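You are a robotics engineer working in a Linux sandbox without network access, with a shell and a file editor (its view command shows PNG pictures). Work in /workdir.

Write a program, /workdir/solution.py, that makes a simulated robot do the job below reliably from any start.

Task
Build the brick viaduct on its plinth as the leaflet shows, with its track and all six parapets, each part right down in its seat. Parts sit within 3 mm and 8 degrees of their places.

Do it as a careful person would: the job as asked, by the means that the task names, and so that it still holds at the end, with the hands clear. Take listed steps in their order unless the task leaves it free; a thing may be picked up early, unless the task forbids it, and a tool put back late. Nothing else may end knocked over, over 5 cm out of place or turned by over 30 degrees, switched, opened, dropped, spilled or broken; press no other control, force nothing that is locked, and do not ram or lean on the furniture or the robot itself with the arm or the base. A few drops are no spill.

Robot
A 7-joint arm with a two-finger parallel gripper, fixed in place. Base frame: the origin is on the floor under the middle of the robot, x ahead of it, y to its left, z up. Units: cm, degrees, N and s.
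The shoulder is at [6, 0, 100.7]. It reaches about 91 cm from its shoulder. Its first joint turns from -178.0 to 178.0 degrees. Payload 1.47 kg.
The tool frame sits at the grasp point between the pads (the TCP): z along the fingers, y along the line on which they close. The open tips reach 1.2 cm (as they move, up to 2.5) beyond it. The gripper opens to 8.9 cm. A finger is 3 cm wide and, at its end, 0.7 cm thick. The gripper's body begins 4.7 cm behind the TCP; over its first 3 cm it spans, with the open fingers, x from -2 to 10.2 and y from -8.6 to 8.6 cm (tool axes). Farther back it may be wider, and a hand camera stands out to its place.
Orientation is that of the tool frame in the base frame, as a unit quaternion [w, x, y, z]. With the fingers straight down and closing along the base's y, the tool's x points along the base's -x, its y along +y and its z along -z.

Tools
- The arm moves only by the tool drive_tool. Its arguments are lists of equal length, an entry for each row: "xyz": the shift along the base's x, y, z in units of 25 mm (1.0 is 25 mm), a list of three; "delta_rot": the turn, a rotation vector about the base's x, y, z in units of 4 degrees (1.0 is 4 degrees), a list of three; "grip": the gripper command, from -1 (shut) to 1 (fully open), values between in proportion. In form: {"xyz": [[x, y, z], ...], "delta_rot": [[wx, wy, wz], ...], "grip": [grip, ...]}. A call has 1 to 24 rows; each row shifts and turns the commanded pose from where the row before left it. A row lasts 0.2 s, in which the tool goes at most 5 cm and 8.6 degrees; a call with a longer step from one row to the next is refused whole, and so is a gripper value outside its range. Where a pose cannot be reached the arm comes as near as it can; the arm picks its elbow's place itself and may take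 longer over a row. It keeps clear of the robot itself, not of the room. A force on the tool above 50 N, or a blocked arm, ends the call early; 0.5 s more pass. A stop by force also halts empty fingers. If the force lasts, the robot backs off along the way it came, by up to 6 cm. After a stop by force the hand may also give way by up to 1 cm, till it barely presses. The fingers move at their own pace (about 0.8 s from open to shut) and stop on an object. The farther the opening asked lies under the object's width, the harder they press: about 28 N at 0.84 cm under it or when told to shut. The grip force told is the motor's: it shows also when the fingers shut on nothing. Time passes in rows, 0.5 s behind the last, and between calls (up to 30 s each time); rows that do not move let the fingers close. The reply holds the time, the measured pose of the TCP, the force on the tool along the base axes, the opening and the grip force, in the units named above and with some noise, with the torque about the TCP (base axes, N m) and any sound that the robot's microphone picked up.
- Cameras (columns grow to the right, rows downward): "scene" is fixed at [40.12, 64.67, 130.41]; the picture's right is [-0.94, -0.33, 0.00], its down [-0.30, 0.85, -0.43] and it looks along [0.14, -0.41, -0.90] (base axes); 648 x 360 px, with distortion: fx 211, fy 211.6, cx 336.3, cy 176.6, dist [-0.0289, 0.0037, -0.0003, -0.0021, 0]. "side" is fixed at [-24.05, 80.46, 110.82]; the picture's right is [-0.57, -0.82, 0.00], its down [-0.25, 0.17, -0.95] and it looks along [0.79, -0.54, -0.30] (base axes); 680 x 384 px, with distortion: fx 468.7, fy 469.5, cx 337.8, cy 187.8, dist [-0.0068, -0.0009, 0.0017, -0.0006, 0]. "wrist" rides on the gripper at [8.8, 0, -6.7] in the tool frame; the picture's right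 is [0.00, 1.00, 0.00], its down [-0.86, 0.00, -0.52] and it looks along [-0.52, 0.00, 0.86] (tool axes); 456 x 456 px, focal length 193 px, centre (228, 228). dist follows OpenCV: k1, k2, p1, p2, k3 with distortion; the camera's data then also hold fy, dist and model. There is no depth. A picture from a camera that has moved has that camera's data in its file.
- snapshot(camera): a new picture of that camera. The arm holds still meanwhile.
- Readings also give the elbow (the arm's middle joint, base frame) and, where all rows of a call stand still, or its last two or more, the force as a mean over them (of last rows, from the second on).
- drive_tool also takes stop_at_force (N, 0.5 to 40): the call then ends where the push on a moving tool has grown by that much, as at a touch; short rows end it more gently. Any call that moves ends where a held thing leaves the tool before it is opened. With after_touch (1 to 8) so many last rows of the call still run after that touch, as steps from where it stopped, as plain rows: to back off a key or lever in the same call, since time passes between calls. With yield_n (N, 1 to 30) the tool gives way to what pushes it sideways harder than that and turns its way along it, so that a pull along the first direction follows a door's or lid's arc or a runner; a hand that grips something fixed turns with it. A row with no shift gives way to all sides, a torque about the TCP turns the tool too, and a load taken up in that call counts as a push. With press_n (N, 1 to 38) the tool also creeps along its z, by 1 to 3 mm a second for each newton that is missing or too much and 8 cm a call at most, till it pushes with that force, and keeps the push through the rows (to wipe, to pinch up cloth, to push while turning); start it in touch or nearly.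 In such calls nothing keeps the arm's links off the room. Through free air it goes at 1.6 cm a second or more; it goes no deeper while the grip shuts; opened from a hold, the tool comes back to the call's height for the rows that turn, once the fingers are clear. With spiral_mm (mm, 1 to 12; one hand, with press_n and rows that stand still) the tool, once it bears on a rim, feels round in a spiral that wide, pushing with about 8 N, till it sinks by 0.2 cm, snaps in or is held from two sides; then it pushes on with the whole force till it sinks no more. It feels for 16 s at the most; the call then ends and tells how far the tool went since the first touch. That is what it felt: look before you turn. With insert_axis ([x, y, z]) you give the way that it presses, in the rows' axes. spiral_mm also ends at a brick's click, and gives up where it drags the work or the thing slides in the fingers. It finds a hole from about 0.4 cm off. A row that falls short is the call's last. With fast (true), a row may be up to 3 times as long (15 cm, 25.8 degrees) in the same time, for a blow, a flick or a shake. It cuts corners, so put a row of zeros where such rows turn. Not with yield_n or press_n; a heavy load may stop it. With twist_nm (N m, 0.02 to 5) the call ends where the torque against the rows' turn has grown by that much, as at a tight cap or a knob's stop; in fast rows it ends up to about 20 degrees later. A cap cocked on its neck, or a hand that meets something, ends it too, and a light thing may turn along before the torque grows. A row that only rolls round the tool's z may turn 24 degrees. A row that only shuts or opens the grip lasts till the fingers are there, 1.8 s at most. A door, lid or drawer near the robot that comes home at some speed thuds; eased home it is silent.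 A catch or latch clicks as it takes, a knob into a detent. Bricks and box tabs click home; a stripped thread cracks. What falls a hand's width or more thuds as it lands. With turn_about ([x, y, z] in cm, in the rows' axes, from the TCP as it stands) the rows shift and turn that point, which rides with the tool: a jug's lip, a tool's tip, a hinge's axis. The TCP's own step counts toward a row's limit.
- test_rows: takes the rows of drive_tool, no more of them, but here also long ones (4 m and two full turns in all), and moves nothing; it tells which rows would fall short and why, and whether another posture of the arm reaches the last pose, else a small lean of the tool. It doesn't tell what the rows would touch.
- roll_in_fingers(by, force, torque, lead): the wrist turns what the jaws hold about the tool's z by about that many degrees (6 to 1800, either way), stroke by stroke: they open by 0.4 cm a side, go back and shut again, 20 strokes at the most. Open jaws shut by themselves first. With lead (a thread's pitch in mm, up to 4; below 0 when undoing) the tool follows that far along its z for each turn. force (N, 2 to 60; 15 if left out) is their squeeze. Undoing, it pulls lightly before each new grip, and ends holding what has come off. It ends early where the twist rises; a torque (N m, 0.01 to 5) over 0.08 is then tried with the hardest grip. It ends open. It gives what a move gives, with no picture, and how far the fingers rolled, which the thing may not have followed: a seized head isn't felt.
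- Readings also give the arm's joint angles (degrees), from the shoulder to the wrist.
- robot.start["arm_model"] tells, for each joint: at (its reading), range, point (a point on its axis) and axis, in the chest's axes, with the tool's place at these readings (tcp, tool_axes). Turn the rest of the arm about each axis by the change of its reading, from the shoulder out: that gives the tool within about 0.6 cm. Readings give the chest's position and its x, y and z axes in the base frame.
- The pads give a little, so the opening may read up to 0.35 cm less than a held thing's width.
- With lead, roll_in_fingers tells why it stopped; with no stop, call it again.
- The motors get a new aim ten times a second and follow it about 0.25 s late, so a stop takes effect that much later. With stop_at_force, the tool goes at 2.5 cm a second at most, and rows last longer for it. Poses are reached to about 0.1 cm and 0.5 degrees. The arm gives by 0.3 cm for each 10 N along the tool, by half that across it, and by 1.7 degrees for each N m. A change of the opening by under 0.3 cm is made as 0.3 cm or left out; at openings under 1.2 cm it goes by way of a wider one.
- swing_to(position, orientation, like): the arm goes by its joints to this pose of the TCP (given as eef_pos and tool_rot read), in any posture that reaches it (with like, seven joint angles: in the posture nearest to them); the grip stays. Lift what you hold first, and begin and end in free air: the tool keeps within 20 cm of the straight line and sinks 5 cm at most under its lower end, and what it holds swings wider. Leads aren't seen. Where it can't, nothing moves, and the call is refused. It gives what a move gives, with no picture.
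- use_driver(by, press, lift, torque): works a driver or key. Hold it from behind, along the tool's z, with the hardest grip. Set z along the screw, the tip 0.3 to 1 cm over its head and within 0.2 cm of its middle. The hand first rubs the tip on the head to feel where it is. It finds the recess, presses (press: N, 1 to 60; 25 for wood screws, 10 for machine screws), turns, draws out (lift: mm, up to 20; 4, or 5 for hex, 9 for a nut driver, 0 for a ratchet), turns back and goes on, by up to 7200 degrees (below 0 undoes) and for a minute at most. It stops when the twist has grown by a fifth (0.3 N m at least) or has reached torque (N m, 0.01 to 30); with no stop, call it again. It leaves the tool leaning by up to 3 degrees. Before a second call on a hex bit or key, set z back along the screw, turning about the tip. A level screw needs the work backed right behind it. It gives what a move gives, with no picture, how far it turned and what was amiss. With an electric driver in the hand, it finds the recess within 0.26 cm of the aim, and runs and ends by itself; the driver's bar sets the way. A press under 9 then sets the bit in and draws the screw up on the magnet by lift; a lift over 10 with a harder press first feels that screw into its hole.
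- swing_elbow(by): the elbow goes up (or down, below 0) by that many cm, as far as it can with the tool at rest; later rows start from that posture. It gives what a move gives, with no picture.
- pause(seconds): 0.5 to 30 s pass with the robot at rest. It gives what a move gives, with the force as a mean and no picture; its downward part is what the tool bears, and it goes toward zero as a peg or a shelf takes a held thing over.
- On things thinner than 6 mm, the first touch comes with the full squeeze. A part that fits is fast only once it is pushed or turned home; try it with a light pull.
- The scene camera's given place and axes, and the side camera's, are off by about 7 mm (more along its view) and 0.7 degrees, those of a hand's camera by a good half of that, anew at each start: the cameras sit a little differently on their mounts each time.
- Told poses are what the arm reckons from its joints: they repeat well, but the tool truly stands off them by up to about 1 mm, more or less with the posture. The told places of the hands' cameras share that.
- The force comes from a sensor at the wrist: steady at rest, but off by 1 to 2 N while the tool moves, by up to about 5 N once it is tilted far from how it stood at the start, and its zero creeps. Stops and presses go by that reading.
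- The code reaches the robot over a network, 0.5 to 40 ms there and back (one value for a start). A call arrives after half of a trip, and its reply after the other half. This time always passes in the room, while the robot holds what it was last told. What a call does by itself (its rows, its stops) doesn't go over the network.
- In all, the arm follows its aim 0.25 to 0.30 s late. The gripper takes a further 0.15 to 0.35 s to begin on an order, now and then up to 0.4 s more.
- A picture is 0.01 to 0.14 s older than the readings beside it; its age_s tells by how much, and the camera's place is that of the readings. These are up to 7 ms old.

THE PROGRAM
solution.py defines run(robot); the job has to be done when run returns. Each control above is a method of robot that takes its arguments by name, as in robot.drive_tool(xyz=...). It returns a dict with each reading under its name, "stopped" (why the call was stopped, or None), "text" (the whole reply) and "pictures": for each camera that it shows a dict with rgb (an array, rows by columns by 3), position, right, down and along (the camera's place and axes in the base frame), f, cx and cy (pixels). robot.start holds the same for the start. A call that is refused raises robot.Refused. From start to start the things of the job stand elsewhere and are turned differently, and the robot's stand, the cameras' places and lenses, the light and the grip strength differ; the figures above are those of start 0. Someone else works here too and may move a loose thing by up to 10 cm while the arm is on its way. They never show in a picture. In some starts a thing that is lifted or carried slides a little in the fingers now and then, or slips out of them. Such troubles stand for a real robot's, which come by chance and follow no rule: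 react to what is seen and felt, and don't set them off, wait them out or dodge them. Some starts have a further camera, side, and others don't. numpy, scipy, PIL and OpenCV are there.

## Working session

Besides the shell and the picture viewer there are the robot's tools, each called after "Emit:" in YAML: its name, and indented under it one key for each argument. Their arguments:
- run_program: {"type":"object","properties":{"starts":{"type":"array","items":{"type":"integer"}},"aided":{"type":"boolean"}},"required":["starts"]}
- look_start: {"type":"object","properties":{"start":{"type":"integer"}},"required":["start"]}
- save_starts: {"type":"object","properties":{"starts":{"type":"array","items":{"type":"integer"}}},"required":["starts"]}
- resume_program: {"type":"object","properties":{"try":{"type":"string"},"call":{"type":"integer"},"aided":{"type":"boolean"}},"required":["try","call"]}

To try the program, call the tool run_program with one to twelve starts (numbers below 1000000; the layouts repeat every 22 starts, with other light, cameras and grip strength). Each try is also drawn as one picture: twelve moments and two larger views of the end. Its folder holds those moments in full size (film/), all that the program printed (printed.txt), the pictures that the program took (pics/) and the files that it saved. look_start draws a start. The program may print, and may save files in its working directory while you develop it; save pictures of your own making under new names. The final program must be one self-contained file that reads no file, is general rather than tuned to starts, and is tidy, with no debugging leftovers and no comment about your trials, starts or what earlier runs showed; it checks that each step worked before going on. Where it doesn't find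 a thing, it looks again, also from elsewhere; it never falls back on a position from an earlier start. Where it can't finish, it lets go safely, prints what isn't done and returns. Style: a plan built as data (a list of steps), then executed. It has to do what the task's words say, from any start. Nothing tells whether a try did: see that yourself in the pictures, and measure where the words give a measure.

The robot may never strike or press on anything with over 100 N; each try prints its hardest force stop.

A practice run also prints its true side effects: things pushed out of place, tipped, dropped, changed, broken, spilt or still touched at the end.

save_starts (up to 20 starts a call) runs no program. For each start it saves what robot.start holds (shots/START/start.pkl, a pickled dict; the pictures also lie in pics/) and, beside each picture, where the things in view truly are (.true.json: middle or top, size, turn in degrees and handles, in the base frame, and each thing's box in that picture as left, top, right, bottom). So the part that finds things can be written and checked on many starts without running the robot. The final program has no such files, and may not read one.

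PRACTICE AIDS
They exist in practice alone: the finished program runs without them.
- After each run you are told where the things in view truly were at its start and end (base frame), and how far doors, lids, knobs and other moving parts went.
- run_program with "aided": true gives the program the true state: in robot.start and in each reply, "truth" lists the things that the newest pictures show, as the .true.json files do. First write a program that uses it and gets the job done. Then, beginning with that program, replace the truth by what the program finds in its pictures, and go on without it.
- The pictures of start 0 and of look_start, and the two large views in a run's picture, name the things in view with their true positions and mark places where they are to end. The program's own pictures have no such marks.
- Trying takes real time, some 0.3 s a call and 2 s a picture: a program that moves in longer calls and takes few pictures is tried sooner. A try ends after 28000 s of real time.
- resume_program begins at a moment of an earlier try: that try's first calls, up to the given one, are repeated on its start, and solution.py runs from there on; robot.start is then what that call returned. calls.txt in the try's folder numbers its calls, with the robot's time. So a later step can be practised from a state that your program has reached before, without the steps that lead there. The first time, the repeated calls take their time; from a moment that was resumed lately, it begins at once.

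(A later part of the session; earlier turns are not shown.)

View /workdir/v/m.png

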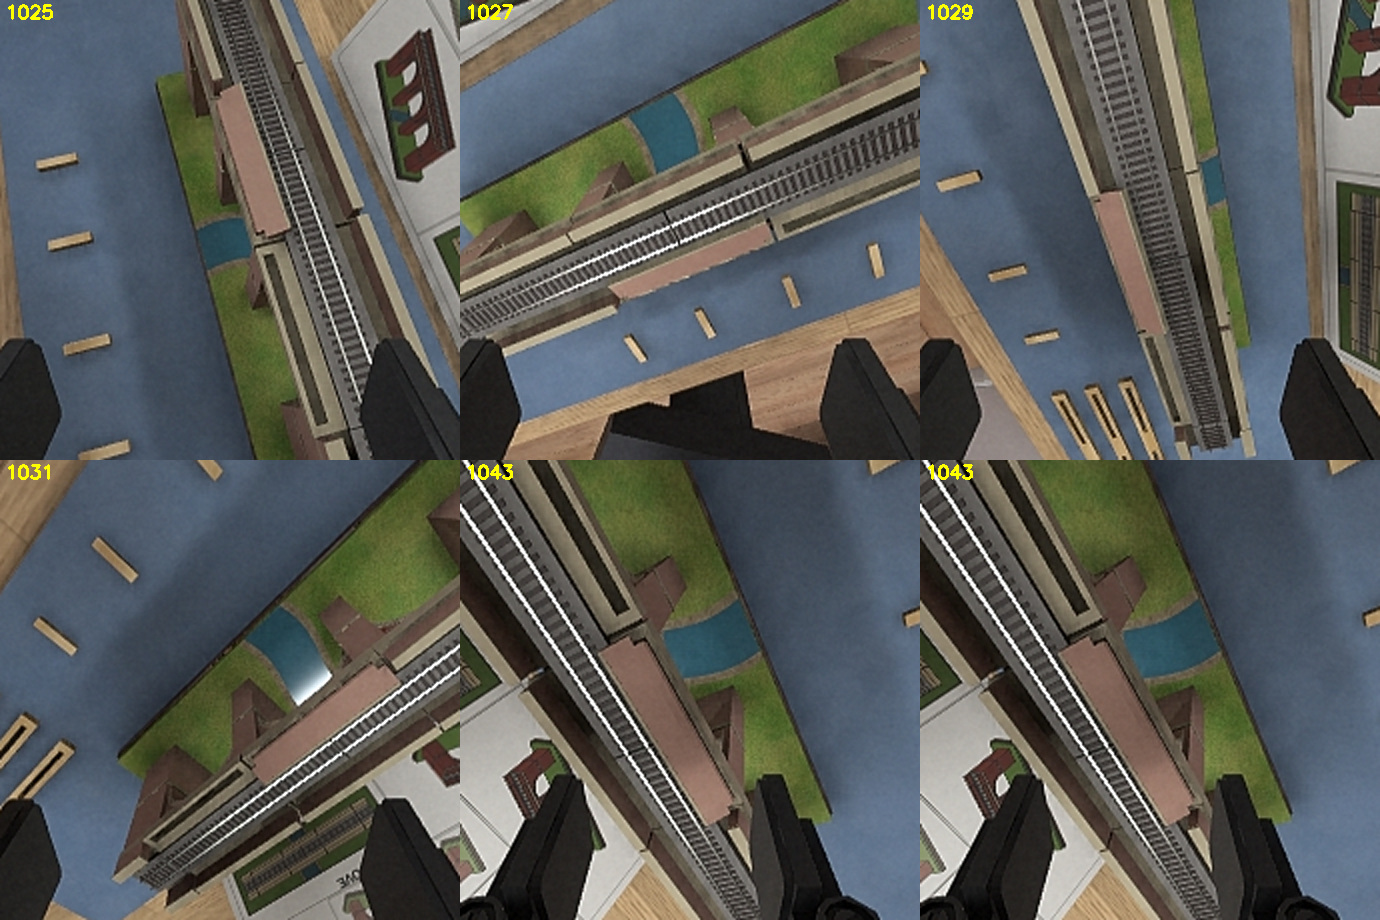

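```bash
cd /workdir && ls && wc -l src/*.py && cat src/g_world.py
```

```text
__pycache__
big.py
cal.pkl
col.pkl
dev.py
devrun.py
dg.sh
dq.sh
ed.py
exp1.py
exp2.py
exp3.py
exp4.py
exp5.py
kin.py
lay.py
m
m1.py
m2.py
m3.py
meas.py
mk.sh
mont.py
n
o1.txt
o2.txt
pics
prof
q1.py
q10.py
q11.py
q12.py
q13.py
q14.py
q15.py
q16.py
q17.py
q18.py
q19.py
q2.py
q20.py
q21.py
q22.py
q23.py
q24.py
q25.py
q3.py
q4.py
q5.py
q6.py
q7.py
q8.py
q9.py
reg.py
rr.py
runs
shots
solution.py
src
src_v1
src_v2
src_v3
src_v4
src_v5
src_v6
start0
t1.py
t10.py
t11.py
t12.py
t13.py
t14.py
t2.py
t3.py
t4.py
t5.py
t6.py
t7.py
t8.py
t9.py
tr.py
v
via.py
   133 src/a_geom.py
   169 src/b_kit.py
    36 src/c_hand.py
   242 src/d_view.py
   345 src/e_find.py
   251 src/f_arm.py
   189 src/g_world.py
   467 src/h_plan.py
   411 src/i_build.py
  2243 total
# ---------------------------------------------------------------------------- what stands where

SURROUNDINGS = np.array([box for box, _ in block(BOARD_X, BOARD_Y, (-5, 0)) + block(90, (TABLE_FRONT, 70), (-9, -BOARD_THICKNESS))])
UNSEEN = np.array([box for box, _ in block((-62, -17), (-24, 18), (0, 13)) + block((17, 62), (-24, 18), (0, 9))
                   + block(18, 5.2, (0, 2.2)) + block(18, (-18, -13), (0, 1.5))])
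VIADUCT_ROOM = np.array([box for box, _ in block(20, 7, (3, 40))])


class World:
    """The site, the loose parts and the seated ones, as the hand camera has seen them."""

    def __init__(self, hand, plan):
        self.hand, self.plan = hand, plan
        self.site, self.mount, self.palette, self.leaflet = None, CAMERA_MOUNT, None, None
        self.loose, self.fresh, self.seated = [], [], {}
        self.doubted, self.belied = set(), set()

    def fixed(self):
        return fixtures(self.site) + list(self.seated.values())

    def missing(self):
        kinds = [step.kind for step in self.plan]
        for body in self.loose + list(self.seated.values()) + [self.hand.held] * (self.hand.held is not None):
            kinds.remove(body.kind)
        return kinds

    def open_steps(self):
        """The steps that are not done and have all that they rest on."""
        return [step for step in self.plan
                if step.name not in self.seated and all(name in self.seated for name in step.rests_on)]

    def top_steps(self, gone=()):
        """The steps that are done and that nothing rests on, but for parts that may be gone."""
        done = [step for step in self.plan if step.name in self.seated]
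        bearing = [name for step in done if step.name not in gone for name in step.rests_on]
        return [step for step in done if step.name not in bearing]

    def is_at_viaduct(self, body):
        return clearance(body.hull(), solids(VIADUCT_ROOM, self.site)) < 0

    def is_aloft(self, body):
        return body.bottom > self.site[2, 3] + 6

    def obstacles(self, without=()):
        if self.leaflet is None:
            return np.concatenate([solids(SURROUNDINGS, self.site), solids(UNSEEN, self.site),
                                   solids(LEAFLET.boxes, leaflet_at(self.site, 0, 14, 0))])
        return np.concatenate([solids(SURROUNDINGS, self.site), self.leaflet.solids()]
                              + [body.solids() for body in self.fixed()]
                              + [body.hull() for body in self.loose if body not in without])

    def views_of(self, target, distance, bearings, slant=27):
        """Pictures of a place from these bearings in the site, each that many degrees from overhead."""
        views, obstacles = [], self.obstacles()
        self.hand.spread(OPEN, obstacles)
        for bearing in bearings:
            direction = self.site[:3, :3] @ apply(spin(Z, bearing) @ spin(Y, slant), Z)
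            pose = self.hand.viewpoint(target, target + distance * direction, obstacles)
            if pose is not None:
                self.hand.travel(pose, obstacles)
                views.append(self.hand.look(self.mount))
        return views

    def views_at(self, x, y, distance, bearings):
        return self.views_of(apply(self.site, np.array([x, y, 1.0])), distance, bearings)

    def locate(self, turn):
        """Finds the plinth: roughly from the room's cameras, then from the hand, all round if need be."""
        pictures = self.hand.robot.start["pictures"]
        guesses = [spot_plinth([fixed_view(pictures[name])], (40, 0), 75, range(65, 92, 3), 1.25)[0]
                   for name in ("scene", "side") if name in pictures]
        guesses += [spin(Z, bearing) @ shift(58, 0, guesses[0][2, 3]) @ spin(Z, -90) for bearing in (0, 45, -45)]
        for self.site in guesses:
            views = self.views_at(0, 0, 34, np.add((-90, 180, 0), turn))
            if len(views) < 2:
                continue
            site, match = spot_plinth(views, self.site[:2, 3], 32, self.site[2, 3] + np.arange(-8, 6, 1.0), 0.6)
            if match > 0.5:
                self.site, self.mount, support = calibrate(site, views)
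                if support > 0.4:
                    return views
        raise Setback("the plinth is not to be seen")

    def feel_board(self):
        """Touches the board with the shut fingers, which tells its height better than pictures do."""
        self.hand.grip(0)
        above = self.site @ shift(3, -9.5, 2.5 + tip_reach(0)) @ spin(Z, -90) @ spin(X, 180)
        self.hand.travel(above if self.hand.arm.solve(above) is not None else above @ spin(Z, 90), self.obstacles())
        rise = self.hand.feel(solids(SURROUNDINGS, self.site), beyond=0.8)
        self.hand.nudge(0, 0, 3)
        return self.site[2, 3] + (rise if abs(rise) < 0.6 else 0)

    def tour(self, turn):
        """Pictures of all the ground on and round the board."""
        all_round = (-90, -20, 50, 130, 200)
        stops = [((36, -5), all_round), ((0, -8), (-90, 90)), ((0, 12), (0, 180)), ((-36, -5), all_round)]
        return [view for (x, y), bearings in stops for view in self.views_at(x, y, 29, np.add(bearings, turn))]

    def explore(self, turn):
        """Finds the board, sets the hand camera by it and finds the parts."""
        views = self.locate(turn)
        height = self.feel_board()
        views += self.tour(turn)
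        self.site, self.mount, _ = calibrate(self.site, views, height)
        self.palette = palette_of(self.site, views)
        self.leaflet = Body(LEAFLET, spot_leaflet(self.site, views, self.palette))
        self.review(views, AREA)

    def survey(self, turn):
        """Looks over the whole table anew."""
        self.review(self.tour(turn), AREA)

    def look_over(self, turn):
        """Looks at the viaduct from all sides."""
        views = []
        for x, bearings in ((-9, (-100, 180, 100)), (0, (90, -90)), (9, (-80, 0, 80))):
            views += self.views_of(apply(self.site, np.array([x, 0, 12.0])), 19, np.add(bearings, turn), slant=35)
        self.review(views, AREA)

    def check_seated(self, views):
        """Notes, from the top down, the seated parts that the pictures plainly do not bear out."""
        for kind in reversed(SHAPES):
            bodies = {step.name: self.seated[step.name] for step in self.top_steps(self.belied) if step.kind == kind}
            if bodies:
                evidence = Evidence(self, views, [body for body in self.fixed() + self.loose if body not in bodies.values()])
                evidence.known += bodies.values()
                self.belied |= {name for name, body in bodies.items() if evidence.belies(body)}
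        self.doubted |= self.belied

    def trace_belied(self, views, area):
        """Looks for the belied parts; one that turns up out of its seat counts as loose."""
        belied = {step.name: self.seated[step.name] for step in reversed(self.plan) if step.name in self.belied}
        evidence = Evidence(self, views, [body for body in self.fixed() if body not in belied.values()])
        for body in self.loose:
            evidence.explain(body)
        found = evidence.find([body.kind for body in belied.values()], area, list(belied.values()))
        for name, seated in list(belied.items()):
            if same := [body for body in found if body.kind == seated.kind and body.offset(seated) < 0.5]:
                found.remove(same[0])
                self.belied.remove(name)
        for name, seated in belied.items():
            if name in self.belied and (strays := [body for body in found if body.kind == seated.kind]):
                found.remove(strays[0])
                self.unseat(name)
                self.loose.append(strays[0])

    def trust(self, name):
        """A part that stands at the right height bears out all that it rests on."""
        self.doubted.discard(name)
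        self.belied.discard(name)
        for below in next(step.rests_on for step in self.plan if step.name == name):
            self.trust(below)

    def unseat(self, name):
        """Takes a part off the list of the seated ones; whatever rests on it counts as loose."""
        self.doubted.discard(name)
        self.belied.discard(name)
        for step in self.plan:
            if name in step.rests_on and step.name in self.seated:
                self.loose.append(self.unseat(step.name))
        return self.seated.pop(name, None)

    def review(self, views, area, suspect=None):
        """Checks the parts against the pictures and looks in the area for those that are gone."""
        evidence = Evidence(self, views, self.fixed())
        before, self.loose = sorted(self.loose, key=lambda body: -body.shape.size.prod()), []
        for body in before:
            if body is not suspect and not evidence.belies(body):
                evidence.explain(body)
                self.loose.append(body)
        self.loose += filter(None, [evidence.confirm(body) for body in before if body not in self.loose])
        seats = [part(step.kind, self.site @ step.place) for step in self.open_steps()]
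        self.loose += evidence.find(self.missing(), area, seats)
        self.check_seated(views)
        if self.belied:
            self.trace_belied(views, area)

    def inspect(self, body, turn=0):
        """Looks closely where a part should be; returns it as now seen, or None if it is not there."""
        x, y, _ = apply(invert(self.site), body.middle)
        fall = body.bottom - self.site[2, 3] - Ground(self.site, self.fixed()).height_at(x, y)
        target = body.middle - Z * fall * (body not in self.loose)
        views = self.views_of(target, 18 + body.shape.size.max() / 3, np.add((-170, -80, 10, 100), turn), slant=32)
        if views:
            self.review(views, np.clip([(x - 16, y - 16), (x + 16, y + 16)], *AREA), body)
        self.fresh = [other for other in self.loose if other.kind == body.kind and np.linalg.norm(other.middle - target) < 3]
        return min(self.fresh, key=lambda other: np.linalg.norm(other.middle - target), default=None)
```

```bash
cd /workdir && cat src/h_plan.py
```

```text
# ------------------------------------------------------------------------------ choosing a grasp

Grasp = namedtuple("Grasp", "pose width square cost")
Transfer = namedtuple("Transfer", "body grasp opening goal seats cost")
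Drag = namedtuple("Drag", "body tool move")
STAND_OFF, LIFT = 4.0, 1.5
WIDEST = 7.5


def quarter_turns(kind, up):
    """The axes of a part that can come to point up instead of this one, by a quarter turn in the fingers."""
    return [sign * np.cross(axis, up) for axis in np.eye(3)[SHAPES[kind].size < WIDEST] if axis @ up == 0
            for sign in (1, -1)]


@functools.cache
def turns_to_upright(kind, *up):
    reached, turns = [np.array(up)], 0
    while not any(direction[2] == 1 for direction in reached):
        reached, turns = [after for before in reached for after in quarter_turns(kind, before)], turns + 1
    return turns


def up_axis(body, leave_out=None):
    """The part's own axis, with its sign, that points up the most."""
    up = body.pose[2, :3] * (np.arange(3) != leave_out)
    return np.sign(up) * (np.arange(3) == np.abs(up).argmax())


def pad_contact(shape, tool):
    """Where the pads of a tool at this pose in the part's frame meet it: ends along y, area and middle."""
    points, _, _, area = shape.fine_skin
    x, y, z = apply(invert(tool), points).T
    under = (np.abs(x) < 1.3) & (z < 0) & (z > -2.8)
    if under.sum() < 10:
        return 0.0, 0.0, 0.0, shape.middle
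    low, high = y[under].min(), y[under].max()
    sides = under & (y < low + 0.06), under & (y > high - 0.06)
    return low, high, area * min(side.sum() for side in sides), sum(points[side].mean(0) for side in sides) / 2


def grasps_along(shape, axis, up, approach, closing, offsets):
    """Grasps across one axis, over the face that looks along up, at several places and depths."""
    across = np.eye(3)[axis]
    along, sideways = np.cross(across, up), np.cross(closing, approach)
    height, length = shape.size @ np.abs(up), shape.size @ np.abs(along)
    skew = np.degrees(np.arccos(min(abs(closing @ across), 1)))
    deepest = height - min(0.2, 0.25 * height)
    depths = {min(depth, deepest) for depth in ((0.65, 0.85, 1.1, 1.5) if height < 3 else (1.4, 2.2, 3.2, 4.2))}
    for offset, depth in itertools.product(offsets, sorted(depths)):
        tip = shape.middle + up * (height / 2 - depth + 1.5 * abs(sideways @ up))
        tip += along * (offset * length + (approach @ along) * min(1.2, depth / 2))
        tool = frame(np.column_stack([sideways, closing, approach]), tip)
        low, high, area, middle = pad_contact(shape, tool)
        if area > 0.08 if skew < 1 else np.ptp(pad_contact(shape, tool @ shift(0, 0, -0.15))[:2]) > 0.95 * shape.size[axis]:
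            tool = tool @ shift(0, (low + high) / 2, -tip_reach(min(high - low, OPEN)))
            cost = 0.35 * abs((middle - shape.middle) @ along) + 0.7 * (axis != 1)
            cost += 0.8 / depth + (0.7 / np.sqrt(area) if skew < 1 else 1 + (skew / 18) ** 2 + 5 * (height < 1))
            yield from (Grasp(tool @ spin(Z, side), high - low, skew < 1, cost) for side in (0, 180))


def skew_turns(across, outward):
    """Tool orientations that lean away from the robot: straight outward, or about a level closing line near across."""
    for tilt, roll in itertools.product((0, 7, 15, 25, 35, 45), range(0, 180, 12)):
        yield spin(np.cross(outward, Z), tilt) @ spin(Z, roll) @ spin(X, 180)
    for yaw, tilt in itertools.product((-26, -14, 14, 26), (-32, -20, 20, 32)):
        turn = spin(Z, np.degrees(np.arctan2(across[1], across[0])) + 90 + yaw) @ spin(X, 180) @ spin(Y, tilt)
        if turn[:3, 2] @ outward > 0.1:
            yield turn


def grasps_of(body, outward=None):
    """Ways to hold a part, as tool poses in its frame.

    Square grasps lie flat on two faces. Given the way out from the robot, skew ones are added,
    which keep the tool upright or lean it outward whichever way the part lies.
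    """
    grasps = []
    for axis in np.flatnonzero(body.shape.size < WIDEST):
        across = np.eye(3)[axis]
        for quarter, tilt in itertools.product(range(0, 360, 90), (0, 10, -10, 20, -20, 32, -32, 44, -44)):
            up = apply(spin(across, quarter), np.roll(across, 1)).round()
            approach = apply(spin(across, tilt), -up)
            if abs(body.pose[2, axis]) < 0.72 and body.pose[2, :3] @ approach < -0.3:
                grasps += grasps_along(body.shape, axis, up, approach, across, (0, 0.18, -0.18, 0.33, -0.33))
        for turn in skew_turns(body.pose[:3, axis], outward) if outward is not None else ():
            _, closing, approach = (invert(body.pose) @ turn)[:3, :3].T
            if 0.66 < abs(closing[axis]) < 0.995:
                grasps += grasps_along(body.shape, axis, up_axis(body, axis), approach, closing, (0, 0.25, -0.25))
    return grasps


def slant_cost(tool):
    return (tilt_of(-tool[:3, 2]) / 35) ** 2


def way_in(tool):
    """Poses that the hand passes on its way to a grasp and away from it."""
    way = [tool @ shift(0, 0, -back) for back in (0, STAND_OFF / 2, STAND_OFF)]
    return np.array(way + [shift(0, 0, rise) @ pose for pose in (way[0], way[-1]) for rise in (3, 7, 12, 17)])


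def landed(tool, body):
    """The pose at which the shut fingers come down on a part from near this one, or None if they miss it."""
    tool, own = shift(0, 0, 1) @ tool, body.solids()
    fall = free_fall(solids(finger_boxes(0)[:2] * (0.8, 0.6, 1), tool), own, 2.0)
    return shift(0, 0, -free_fall(solids(finger_boxes(0)[:2], tool), own, 2.0)) @ tool if fall < 2.0 else None


def rights(transfer):
    """Whether a transfer brings its part nearer to upright."""
    before, after = (up_axis(transfer.body.at(pose)) for pose in (transfer.body.pose, transfer.goal))
    return turns_to_upright(transfer.body.kind, *after) < turns_to_upright(transfer.body.kind, *before)


class Planner:
    """Chooses how to take a part and where to put it: in its seat if it can, else nearer to that."""

    def __init__(self, world, heeds_loose=True):
        self.world, self.arm, self.heeds_loose = world, world.hand.arm, heeds_loose
        self.failed = []

    def obstacles(self, body):
        return self.world.obstacles(without=[body] if self.heeds_loose else self.world.loose)

    def bearing(self, pose):
        return unit((pose[:3, 3] - self.arm.points[0]) * (1, 1, 0))

    def reach(self, point):
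        return np.linalg.norm((point - self.arm.points[0])[:2])

    def failures_at(self, body):
        return [pose for pose in self.failed if np.linalg.norm(pose[:3, 3] - body.middle) < body.shape.size.max() / 2 + 2]

    def forget(self, body):
        here = self.failures_at(body)
        self.failed = [pose for pose in self.failed if not any(pose is other for other in here)]

    def reach_cost(self, tool, obstacles, lift):
        """The cost of a pose and of the ways to it and from it, or None."""
        angles = self.arm.solve(tool)
        if angles is None or any(self.arm.solve(pose, angles) is None
                                 for pose in (tool @ shift(0, 0, -STAND_OFF), shift(0, 0, lift) @ tool)):
            return None
        return self.arm.strain(angles) if clearance(self.arm.forearm(angles), obstacles) > 1 else None

    def room(self, tool, width, obstacles, sides):
        """The widest of the openings that leaves the hand room on its way in, and a cost for tightness."""
        if clearance(solids(hand_boxes(max(width + 2 * sides[-1], 1.3), width), tool), obstacles, 0.2) < 0.1:
            return None, None
        way = way_in(tool)
        for side in sides:
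            opening = max(width + 2 * side, 1.3)
            gap = clearance(solids(hand_boxes(opening, width), way), obstacles, 0.5)
            if gap > 0.1 and opening < OPEN:
                return opening, 1.5 * (0.5 - gap) + 0.8 * (sides[0] - side)
        return None, None

    def is_under_cover(self, body):
        """Whether a part that lies on the ground would catch on an arch or a deck if it were lifted."""
        cover = [other.solids() for other in self.world.seated.values() if other.kind in ("arch", "deck")]
        if not cover or self.world.is_aloft(body):
            return False
        now, lifted = (clearance(solids(body.shape.boxes, [shift(0, 0, rise) @ body.pose for rise in rises]),
                                 np.concatenate(cover), 0.3) for rises in ([0], range(1, 14)))
        return lifted < now - 0.15

    def way_out(self, body, grasp, obstacles):
        """The level move that takes a part, once it is lifted a little, out from under the viaduct, or None."""
        if not self.is_under_cover(body):
            return np.zeros(3)
        carried = np.concatenate([body.solids(), solids(hand_boxes(grasp.width), body.pose @ grasp.pose)])
        for line, sign in itertools.product((unit(length_of(body) * (1, 1, 0)), self.world.site[:3, 1]), (-1, 1)):
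            for move in np.outer(np.arange(1, 15), sign * line):
                rows, moved = carried.copy(), body.at(shift(move + LIFT * Z) @ body.pose)
                rows[:, 0] += move + LIFT * Z
                if clearance(rows, obstacles, 0.2) < 0.1 or self.arm.solve(moved.pose @ grasp.pose) is None:
                    break
                if not self.is_under_cover(moved.at(shift(-sign * line) @ moved.pose)):
                    return move
        return None

    def picks(self, body, grasps, obstacles, extra_cost=lambda grasp: 0):
        """The grasps that can be had on the part as it lies, cheapest first, with opening and cost."""
        own, covered, beyond_reach = body.solids(), self.is_under_cover(body), set()
        costs = [grasp.cost + slant_cost(body.pose @ grasp.pose) + extra_cost(grasp) for grasp in grasps]
        for index in np.argsort(costs):
            if np.isinf(costs[index]):
                return
            grasp = grasps[index]
            tool = body.pose @ grasp.pose
            if (spot := tuple(np.round(np.r_[tool[:3, 3] / 0.7, 10 * tool[:3, :2].ravel()]))) in beyond_reach:
                continue
            opening, tightness = self.room(tool, grasp.width, obstacles, (0.9, 0.6, 0.35))
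            if not opening or clearance(solids(hand_boxes(grasp.width + 0.4 if grasp.square else opening), tool), own) < 0.1:
                continue
            if (strain := self.reach_cost(tool, obstacles, 5)) is None:
                beyond_reach.add(spot)
            elif not covered or self.way_out(body, grasp, obstacles) is not None:
                again = sum(abs(tool[:3, 1] @ pose[:3, 1]) ** 4 * (1 + (np.abs(tool - pose).max() < 0.6)) / 2
                            for pose in self.failures_at(body))
                yield grasp, opening, costs[index], tightness + strain + 2.5 * again

    def to_seat(self, body, seat, proud):
        """The best transfer of a part into its seat, where it may be let go that much proud."""
        obstacles, best = self.obstacles(body), None
        goals = [way.pose for way in body.at(seat).ways_round()]

        def at_seat(grasp):
            tool = seat @ grasp.pose
            return slant_cost(tool) if grasp.square and tilt_of(-tool[:3, 2]) < 40 else np.inf

        for grasp, opening, base, extra in self.picks(body, grasps_of(body), obstacles, at_seat):
            if best and base > best.cost:
                break
            for goal in goals:
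                tool = shift(0, 0, proud) @ goal @ grasp.pose
                release, tightness = self.room(tool, grasp.width, obstacles, (0.4,))
                if release and (strain := self.reach_cost(tool, obstacles, 7)) is not None:
                    roll = np.linalg.norm(turn_between(body.pose, goal)) / 400
                    if not best or base + extra + tightness + strain + roll < best.cost:
                        best = Transfer(body, grasp, opening, goal, True, base + extra + tightness + strain + roll)
        return best

    def to_channel(self, body, seat):
        """For a track that lies partly in its channel: a grasp just over the kerbs that lines it up as it shuts."""
        goal = min(body.at(seat).ways_round(), key=body.distance)
        off = invert(goal.pose) @ body.pose
        x, y, z = apply(off, body.shape.middle) - body.shape.middle
        if body.kind != "track" or off[2, 2] < 0.95 or abs(off[1, 0]) > 0.14 or (np.abs((x, y, z)) > (4, 1.1, 0.7)).any():
            return None
        width, obstacles = body.shape.size[1], self.obstacles(body)
        tools = [goal.pose @ shift(x, 0, 0.37 + tip_reach(width)) @ spin(X, 180) @ spin(Z, side) for side in (0, 180)]
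        for tool in sorted(tools, key=lambda tool: np.linalg.norm(turn_between(self.world.hand.aim, tool))):
            opening = self.room(tool, width, obstacles, (abs(y) + 0.8,))[0]
            if opening and self.reach_cost(tool, obstacles, 5) is not None:
                return Transfer(body, Grasp(invert(body.pose) @ tool, width, True, 0), opening, goal.pose, True, 0)
        return None

    def free_spots(self, body, avoid=()):
        """Roomy places on the board at a handy reach, clear of the points to avoid."""
        obstacles, spots = self.obstacles(body)[len(SURROUNDINGS):], []
        for x, y in itertools.product(range(-39, 40, 3), np.arange(-17, 9, 2.5)):
            place = self.world.site @ shift(x, y, 0)
            gaps = [clearance(solids(np.array([[(-0.1, -0.1, low), (0.1, 0.1, 15)]]), place), obstacles, enough)
                    for low, enough in ((0.1, 8), (3, 14))]
            if gaps[0] > 3 and all(np.linalg.norm((place[:3, 3] - point)[:2]) > 15 for point in avoid):
                rim = max(6 - min(BOARD_X[1] - abs(x), y - BOARD_Y[0], BOARD_Y[1] - y), 0)
                way = np.linalg.norm(place[:3, 3] - body.middle)
                spots.append((abs(self.reach(place[:3, 3]) - 52) / 4 - sum(gaps) + way / 40 + 2 * rim, place))
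        chosen = []
        for _, place in sorted(spots, key=lambda spot: spot[0]):
            if len(chosen) < 12 and all(np.linalg.norm((place - other)[:3, 3]) > 5.5 for other in chosen):
                chosen.append(place)
        return chosen

    def rests(self, body, grasp):
        """The ways to stand a part held so, cheapest first; one that is not nearer to upright is dear."""
        now = turns_to_upright(body.kind, *up_axis(body))
        hand = apply(grasp.pose, box_corners(hand_boxes(grasp.width + 1.2, grasp.width))) - body.shape.middle
        ways = [(9 * (now > 0) + 1.5, frame(body.pose[:3, :3]))]
        for up in np.vstack([np.eye(3), -np.eye(3)]):
            if (turns_to_upright(body.kind, *up) < max(now, 1) and up @ grasp.pose[:3, 2] < -0.25
                    and (hand @ up).min() > 0.1 - body.shape.size @ np.abs(up) / 2):
                ways.append((0, aligning(up, Z)))
        return sorted(((cost + 0.6 * slant_cost(turn @ grasp.pose), turn) for cost, turn in ways), key=lambda way: way[0])

    def can_go_on(self, body, obstacles):
        """Whether a part that is stood so is upright, or can be taken for its next quarter turn."""
        up = up_axis(body)
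        now = turns_to_upright(body.kind, *up)
        for after in quarter_turns(body.kind, up):
            across = np.cross(up, after)
            if turns_to_upright(body.kind, *after) < now:
                tip = body.shape.middle + (up + after) * (body.shape.size / 2 - 0.3)
                tool = body.pose @ frame(np.column_stack([unit(up - after), across, -unit(up + after)]), tip)
                width = body.shape.size @ np.abs(across)
                for pose in (tool @ spin(Z, side) @ shift(0, 0, -tip_reach(width)) for side in (0, 180)):
                    if self.room(pose, width, obstacles, (0.6,))[0] and self.reach_cost(pose, obstacles, 5) is not None:
                        return True
        return now == 0

    def overhang(self, body):
        """How far a thin part that stands on its end would reach past the board's long edges if it fell over."""
        thin, height = body.shape.size.argmin(), body.shape.size @ np.abs(up_axis(body))
        if height < 10 * body.shape.size[thin]:
            return 0
        ends = apply(invert(self.world.site), body.middle + np.outer((-1, 1), 1.3 * height * body.pose[:3, thin]))
        return max(BOARD_Y[0] - ends[:, 1].min(), ends[:, 1].max() - BOARD_Y[1], 0)

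    def place_for(self, body, grasp, spots, limit=np.inf):
        """The cost and the pose of the best place on the board for a part held so, or None."""
        obstacles, best = self.obstacles(body), None
        for (base, turn), (rank, spot), yaw in itertools.product(
                self.rests(body, grasp), enumerate(spots), range(0, 360, 30)):
            if base + 0.2 * rank > limit - 0.3:
                continue
            stood = body.at(spot @ spin(Z, yaw) @ turn @ shift(-body.shape.middle))
            stood = stood.at(shift(0, 0, spot[2, 3] - stood.bottom) @ stood.pose)
            if self.elbow_room(stood, obstacles) < 1.5:
                continue
            tool = stood.pose @ grasp.pose
            release, tightness = self.room(tool, grasp.width, obstacles, (0.6,))
            if release and (strain := self.reach_cost(tool, obstacles, 4)) is not None:
                cost = base + 0.2 * rank + tightness + strain + 0.5 * abs(self.bearing(tool) @ tool[:3, 1])
                cost += self.overhang(stood)
                if cost < limit:
                    cost += 4 * (not self.can_go_on(stood, obstacles)) + 0.3 * RANDOM.random()
                if cost < limit:
                    limit, best = cost, (cost, stood.pose)
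        return best

    def to_board(self, body, avoid=()):
        """The best transfer to a free place on the board."""
        spots, best, tried = self.free_spots(body, avoid), None, Counter()
        for grasp, opening, base, extra in self.picks(body, grasps_of(body, self.bearing(body.pose)), self.obstacles(body),
                                                      lambda grasp: self.rests(body, grasp)[0][0]):
            if (best and base > best.cost - 0.5) or tried.total() > 30:
                break
            if tried[turn := tuple(grasp.pose[:3, :3].round(1).ravel())] < 2:
                tried[turn] += 1
                taking = base + extra - self.rests(body, grasp)[0][0]
                if place := self.place_for(body, grasp, spots, best.cost - taking if best else np.inf):
                    best = Transfer(body, grasp, opening, place[1], False, taking + place[0])
        return best

    def laid_flat(self, body):
        """The part set flat on the board or on the table, or None if it would lie across an edge."""
        x, y, _ = apply(invert(self.world.site) @ body.pose, box_corners(body.shape.hull)).T
        on_board = (np.abs(x) < BOARD_X[1]) & (y > BOARD_Y[0]) & (y < BOARD_Y[1])
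        if on_board.any() != on_board.all() or y.min() < TABLE_FRONT + 0.8 or np.abs(x).max() > 54:
            return None
        return levelled(body, self.world.site[2, 3] - BOARD_THICKNESS * (not on_board.all()))

    def elbow_room(self, body, obstacles):
        """How much free ground a part would have round it if it lay flat where it is, up to 4 cm."""
        if (flat := self.laid_flat(body)) is None:
            return -np.inf
        on_board = flat.bottom > self.world.site[2, 3] - 0.1
        return clearance(flat.hull(), np.delete(obstacles, [0, 1] if on_board else [1], 0), 4) - 3 * (not on_board)

    def pushers(self, point, length):
        """Poses of the shut hand with its lowest spot at the point, square to a length; upright ones first."""
        tips = box_corners(finger_boxes(0)[:2]).reshape(-1, 3)
        heading = np.degrees(np.arctan2(length[1], length[0]))
        leans = [np.eye(4)] + [spin(apply(spin(Z, heading + way), X), tilt)
                               for tilt in (10, 18, 27, 38) for way in range(0, 360, 90)]
        for lean, roll in itertools.product(leans, (0, 180, 90, 270)):
            turn = lean @ spin(Z, heading + roll) @ spin(X, 180)
            points = apply(turn, tips)
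            yield shift(point - points[points[:, 2] < points[:, 2].min() + 0.2].mean(0)) @ turn

    def can_push(self, obstacles, *poses):
        return (clearance(solids(hand_boxes(0), poses), obstacles, 0.1) > 0.05
                and self.reach_cost(poses[-1], obstacles, 4) is not None)

    def can_sink(self, obstacles, tool):
        return self.can_push(obstacles, *(shift(0, 0, rise) @ tool for rise in (18, 13, 8, 3, 0)))

    def can_slide(self, obstacles, tool, move):
        return self.can_push(obstacles, *between(tool, shift(move) @ tool, 2.0))

    def slides(self, body, obstacles):
        """The straight moves that are open to a part and better its place, the best first."""
        def free(move):
            return clearance(body.at(shift(move + 0.2 * Z) @ body.pose).hull(), obstacles, 0.0)

        def cost(move):
            moved = body.at(shift(move) @ body.pose)
            room = self.elbow_room(moved, obstacles) + clearance(moved.hull(), self.world.leaflet.solids(), 4)
            return 0.3 * max(self.reach(moved.middle) - 64, 0) - room

        options, jammed, now = [], free(0 * Z) - 0.05, cost(0 * Z)
        for heading in range(0, 360, 15):
            direction = apply(spin(Z, heading), self.world.site[:3, 0])
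            for move in itertools.takewhile(lambda move: free(move) > jammed, np.outer(np.arange(1.5, 38, 1.5), direction)):
                if cost(move) < now - 0.3:
                    options.append((cost(move) + 0.06 * np.linalg.norm(move) + 0.3 * RANDOM.random(), move))
        moves = []
        for _, move in sorted(options, key=lambda option: option[0]):
            if len(moves) < 16 and all(np.linalg.norm(move - other) > 2 for other in moves):
                moves.append(move)
        return moves

    def to_shove(self, body):
        """A push from behind the upper end of a part that leans lengthwise, to make it drop flat."""
        length = length_of(body)
        if abs(unit(length)[2]) < 0.07:
            return None
        length *= -np.sign(length[2])
        ahead, obstacles = unit(length * (1, 1, 0)), self.world.obstacles()
        corners = apply(body.pose, box_corners(body.shape.hull))
        end = corners[(corners - body.middle) @ length < 0]
        for back in (1.5, 2.3):
            for tool in self.pushers(np.r_[end[:, :2].mean(0), end[:, 2].min() + 0.35] - back * ahead, length):
                move = (back + 2) * ahead
                if self.can_sink(obstacles, tool) and self.can_slide(self.obstacles(body), tool, move):
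                    return Drag(body, tool, move)
        return None

    def to_drag(self, body):
        """A drag with the shut hand that takes a hemmed-in part to where it can be grasped, or nearer to that."""
        if self.world.is_aloft(body):
            return None
        if shove := self.to_shove(body):
            return shove
        obstacles, length, fallback = self.obstacles(body), length_of(body), None
        top = body.middle + Z * (body.shape.size @ np.abs(up_axis(body))) / 2
        for sides in ((0,), (1.5, -1.5), (2.7, -2.7)):
            spots = [top + along * length + side * unit(np.cross(length, Z)) for side in sides for along in (0, 0.35, -0.35)]
            tools = [landed(tool, body) for spot in spots for tool in self.pushers(spot, length)]
            if tools := [tool for tool in tools if tool is not None and self.can_sink(obstacles, tool)]:
                break
        grasps = grasps_of(levelled(body, 0))
        for move in self.slides(body, obstacles) if tools else ():
            for tool in tools:
                if self.can_slide(obstacles, tool, move):
                    if any(self.picks(self.laid_flat(body.at(shift(move) @ body.pose)), grasps, obstacles)):
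                        return Drag(body, tool, move)
                    fallback = fallback or Drag(body, tool, move)
                    break
        return fallback

    def aside(self, body, avoid):
        """A move that takes a part out of the way."""
        return self.to_board(body, avoid) or self.to_drag(body)

    def unblock(self, body, seat, proud, liftable):
        """A move for a loose neighbour that is in the way of the transfer that the part needs, or None."""
        alone = Planner(self.world, heeds_loose=False)
        wish = alone.to_seat(body, seat, proud) or alone.to_board(body)
        if wish is None or (liftable and not wish.seats and not rights(wish)):
            return None
        ways = [way_in(pose @ wish.grasp.pose) for pose in [body.pose] * (not (liftable and wish.seats)) + [wish.goal] * wish.seats]
        swept = solids(hand_boxes(wish.opening, wish.grasp.width), np.concatenate(ways))
        for other in sorted(self.world.loose, key=lambda other: clearance(swept, other.hull())):
            if other is not body and clearance(swept, other.hull()) < 0.2:
                if move := self.aside(other, [body.middle, seat[:3, 3]]):
                    return move
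        return None

    def easiest(self, kind, seat, proud):
        """The loose part of that kind to take next."""
        def effort(body):
            direct = self.to_seat(body, seat, proud)
            return direct.cost if direct else 20 + self.reach(body.middle) + 30 * len(self.failures_at(body))
        return min((body for body in self.world.loose if body.kind == kind), key=effort)

    def choose(self, body, seat, proud):
        """Straight into the seat; else a stop on the board, a neighbour out of the way, or a drag."""
        failures = len(self.failures_at(body))
        if drag := failures % 4 == 3 and not self.world.is_at_viaduct(body) and self.to_drag(body):
            self.failed.append(drag.tool)
            return drag
        direct, lining_up = self.to_seat(body, seat, proud), self.to_channel(body, seat)
        if lining_up and (not direct or failures % 2):
            return lining_up
        if direct and direct.cost < 6 + 6 * self.world.is_aloft(body):
            return direct
        staged = self.to_board(body)
        if direct:
            return staged if staged and staged.cost + 4 < direct.cost else direct
        if staged and rights(staged):
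            return staged
        return self.unblock(body, seat, proud, staged is not None) or staged or self.to_drag(body)
```

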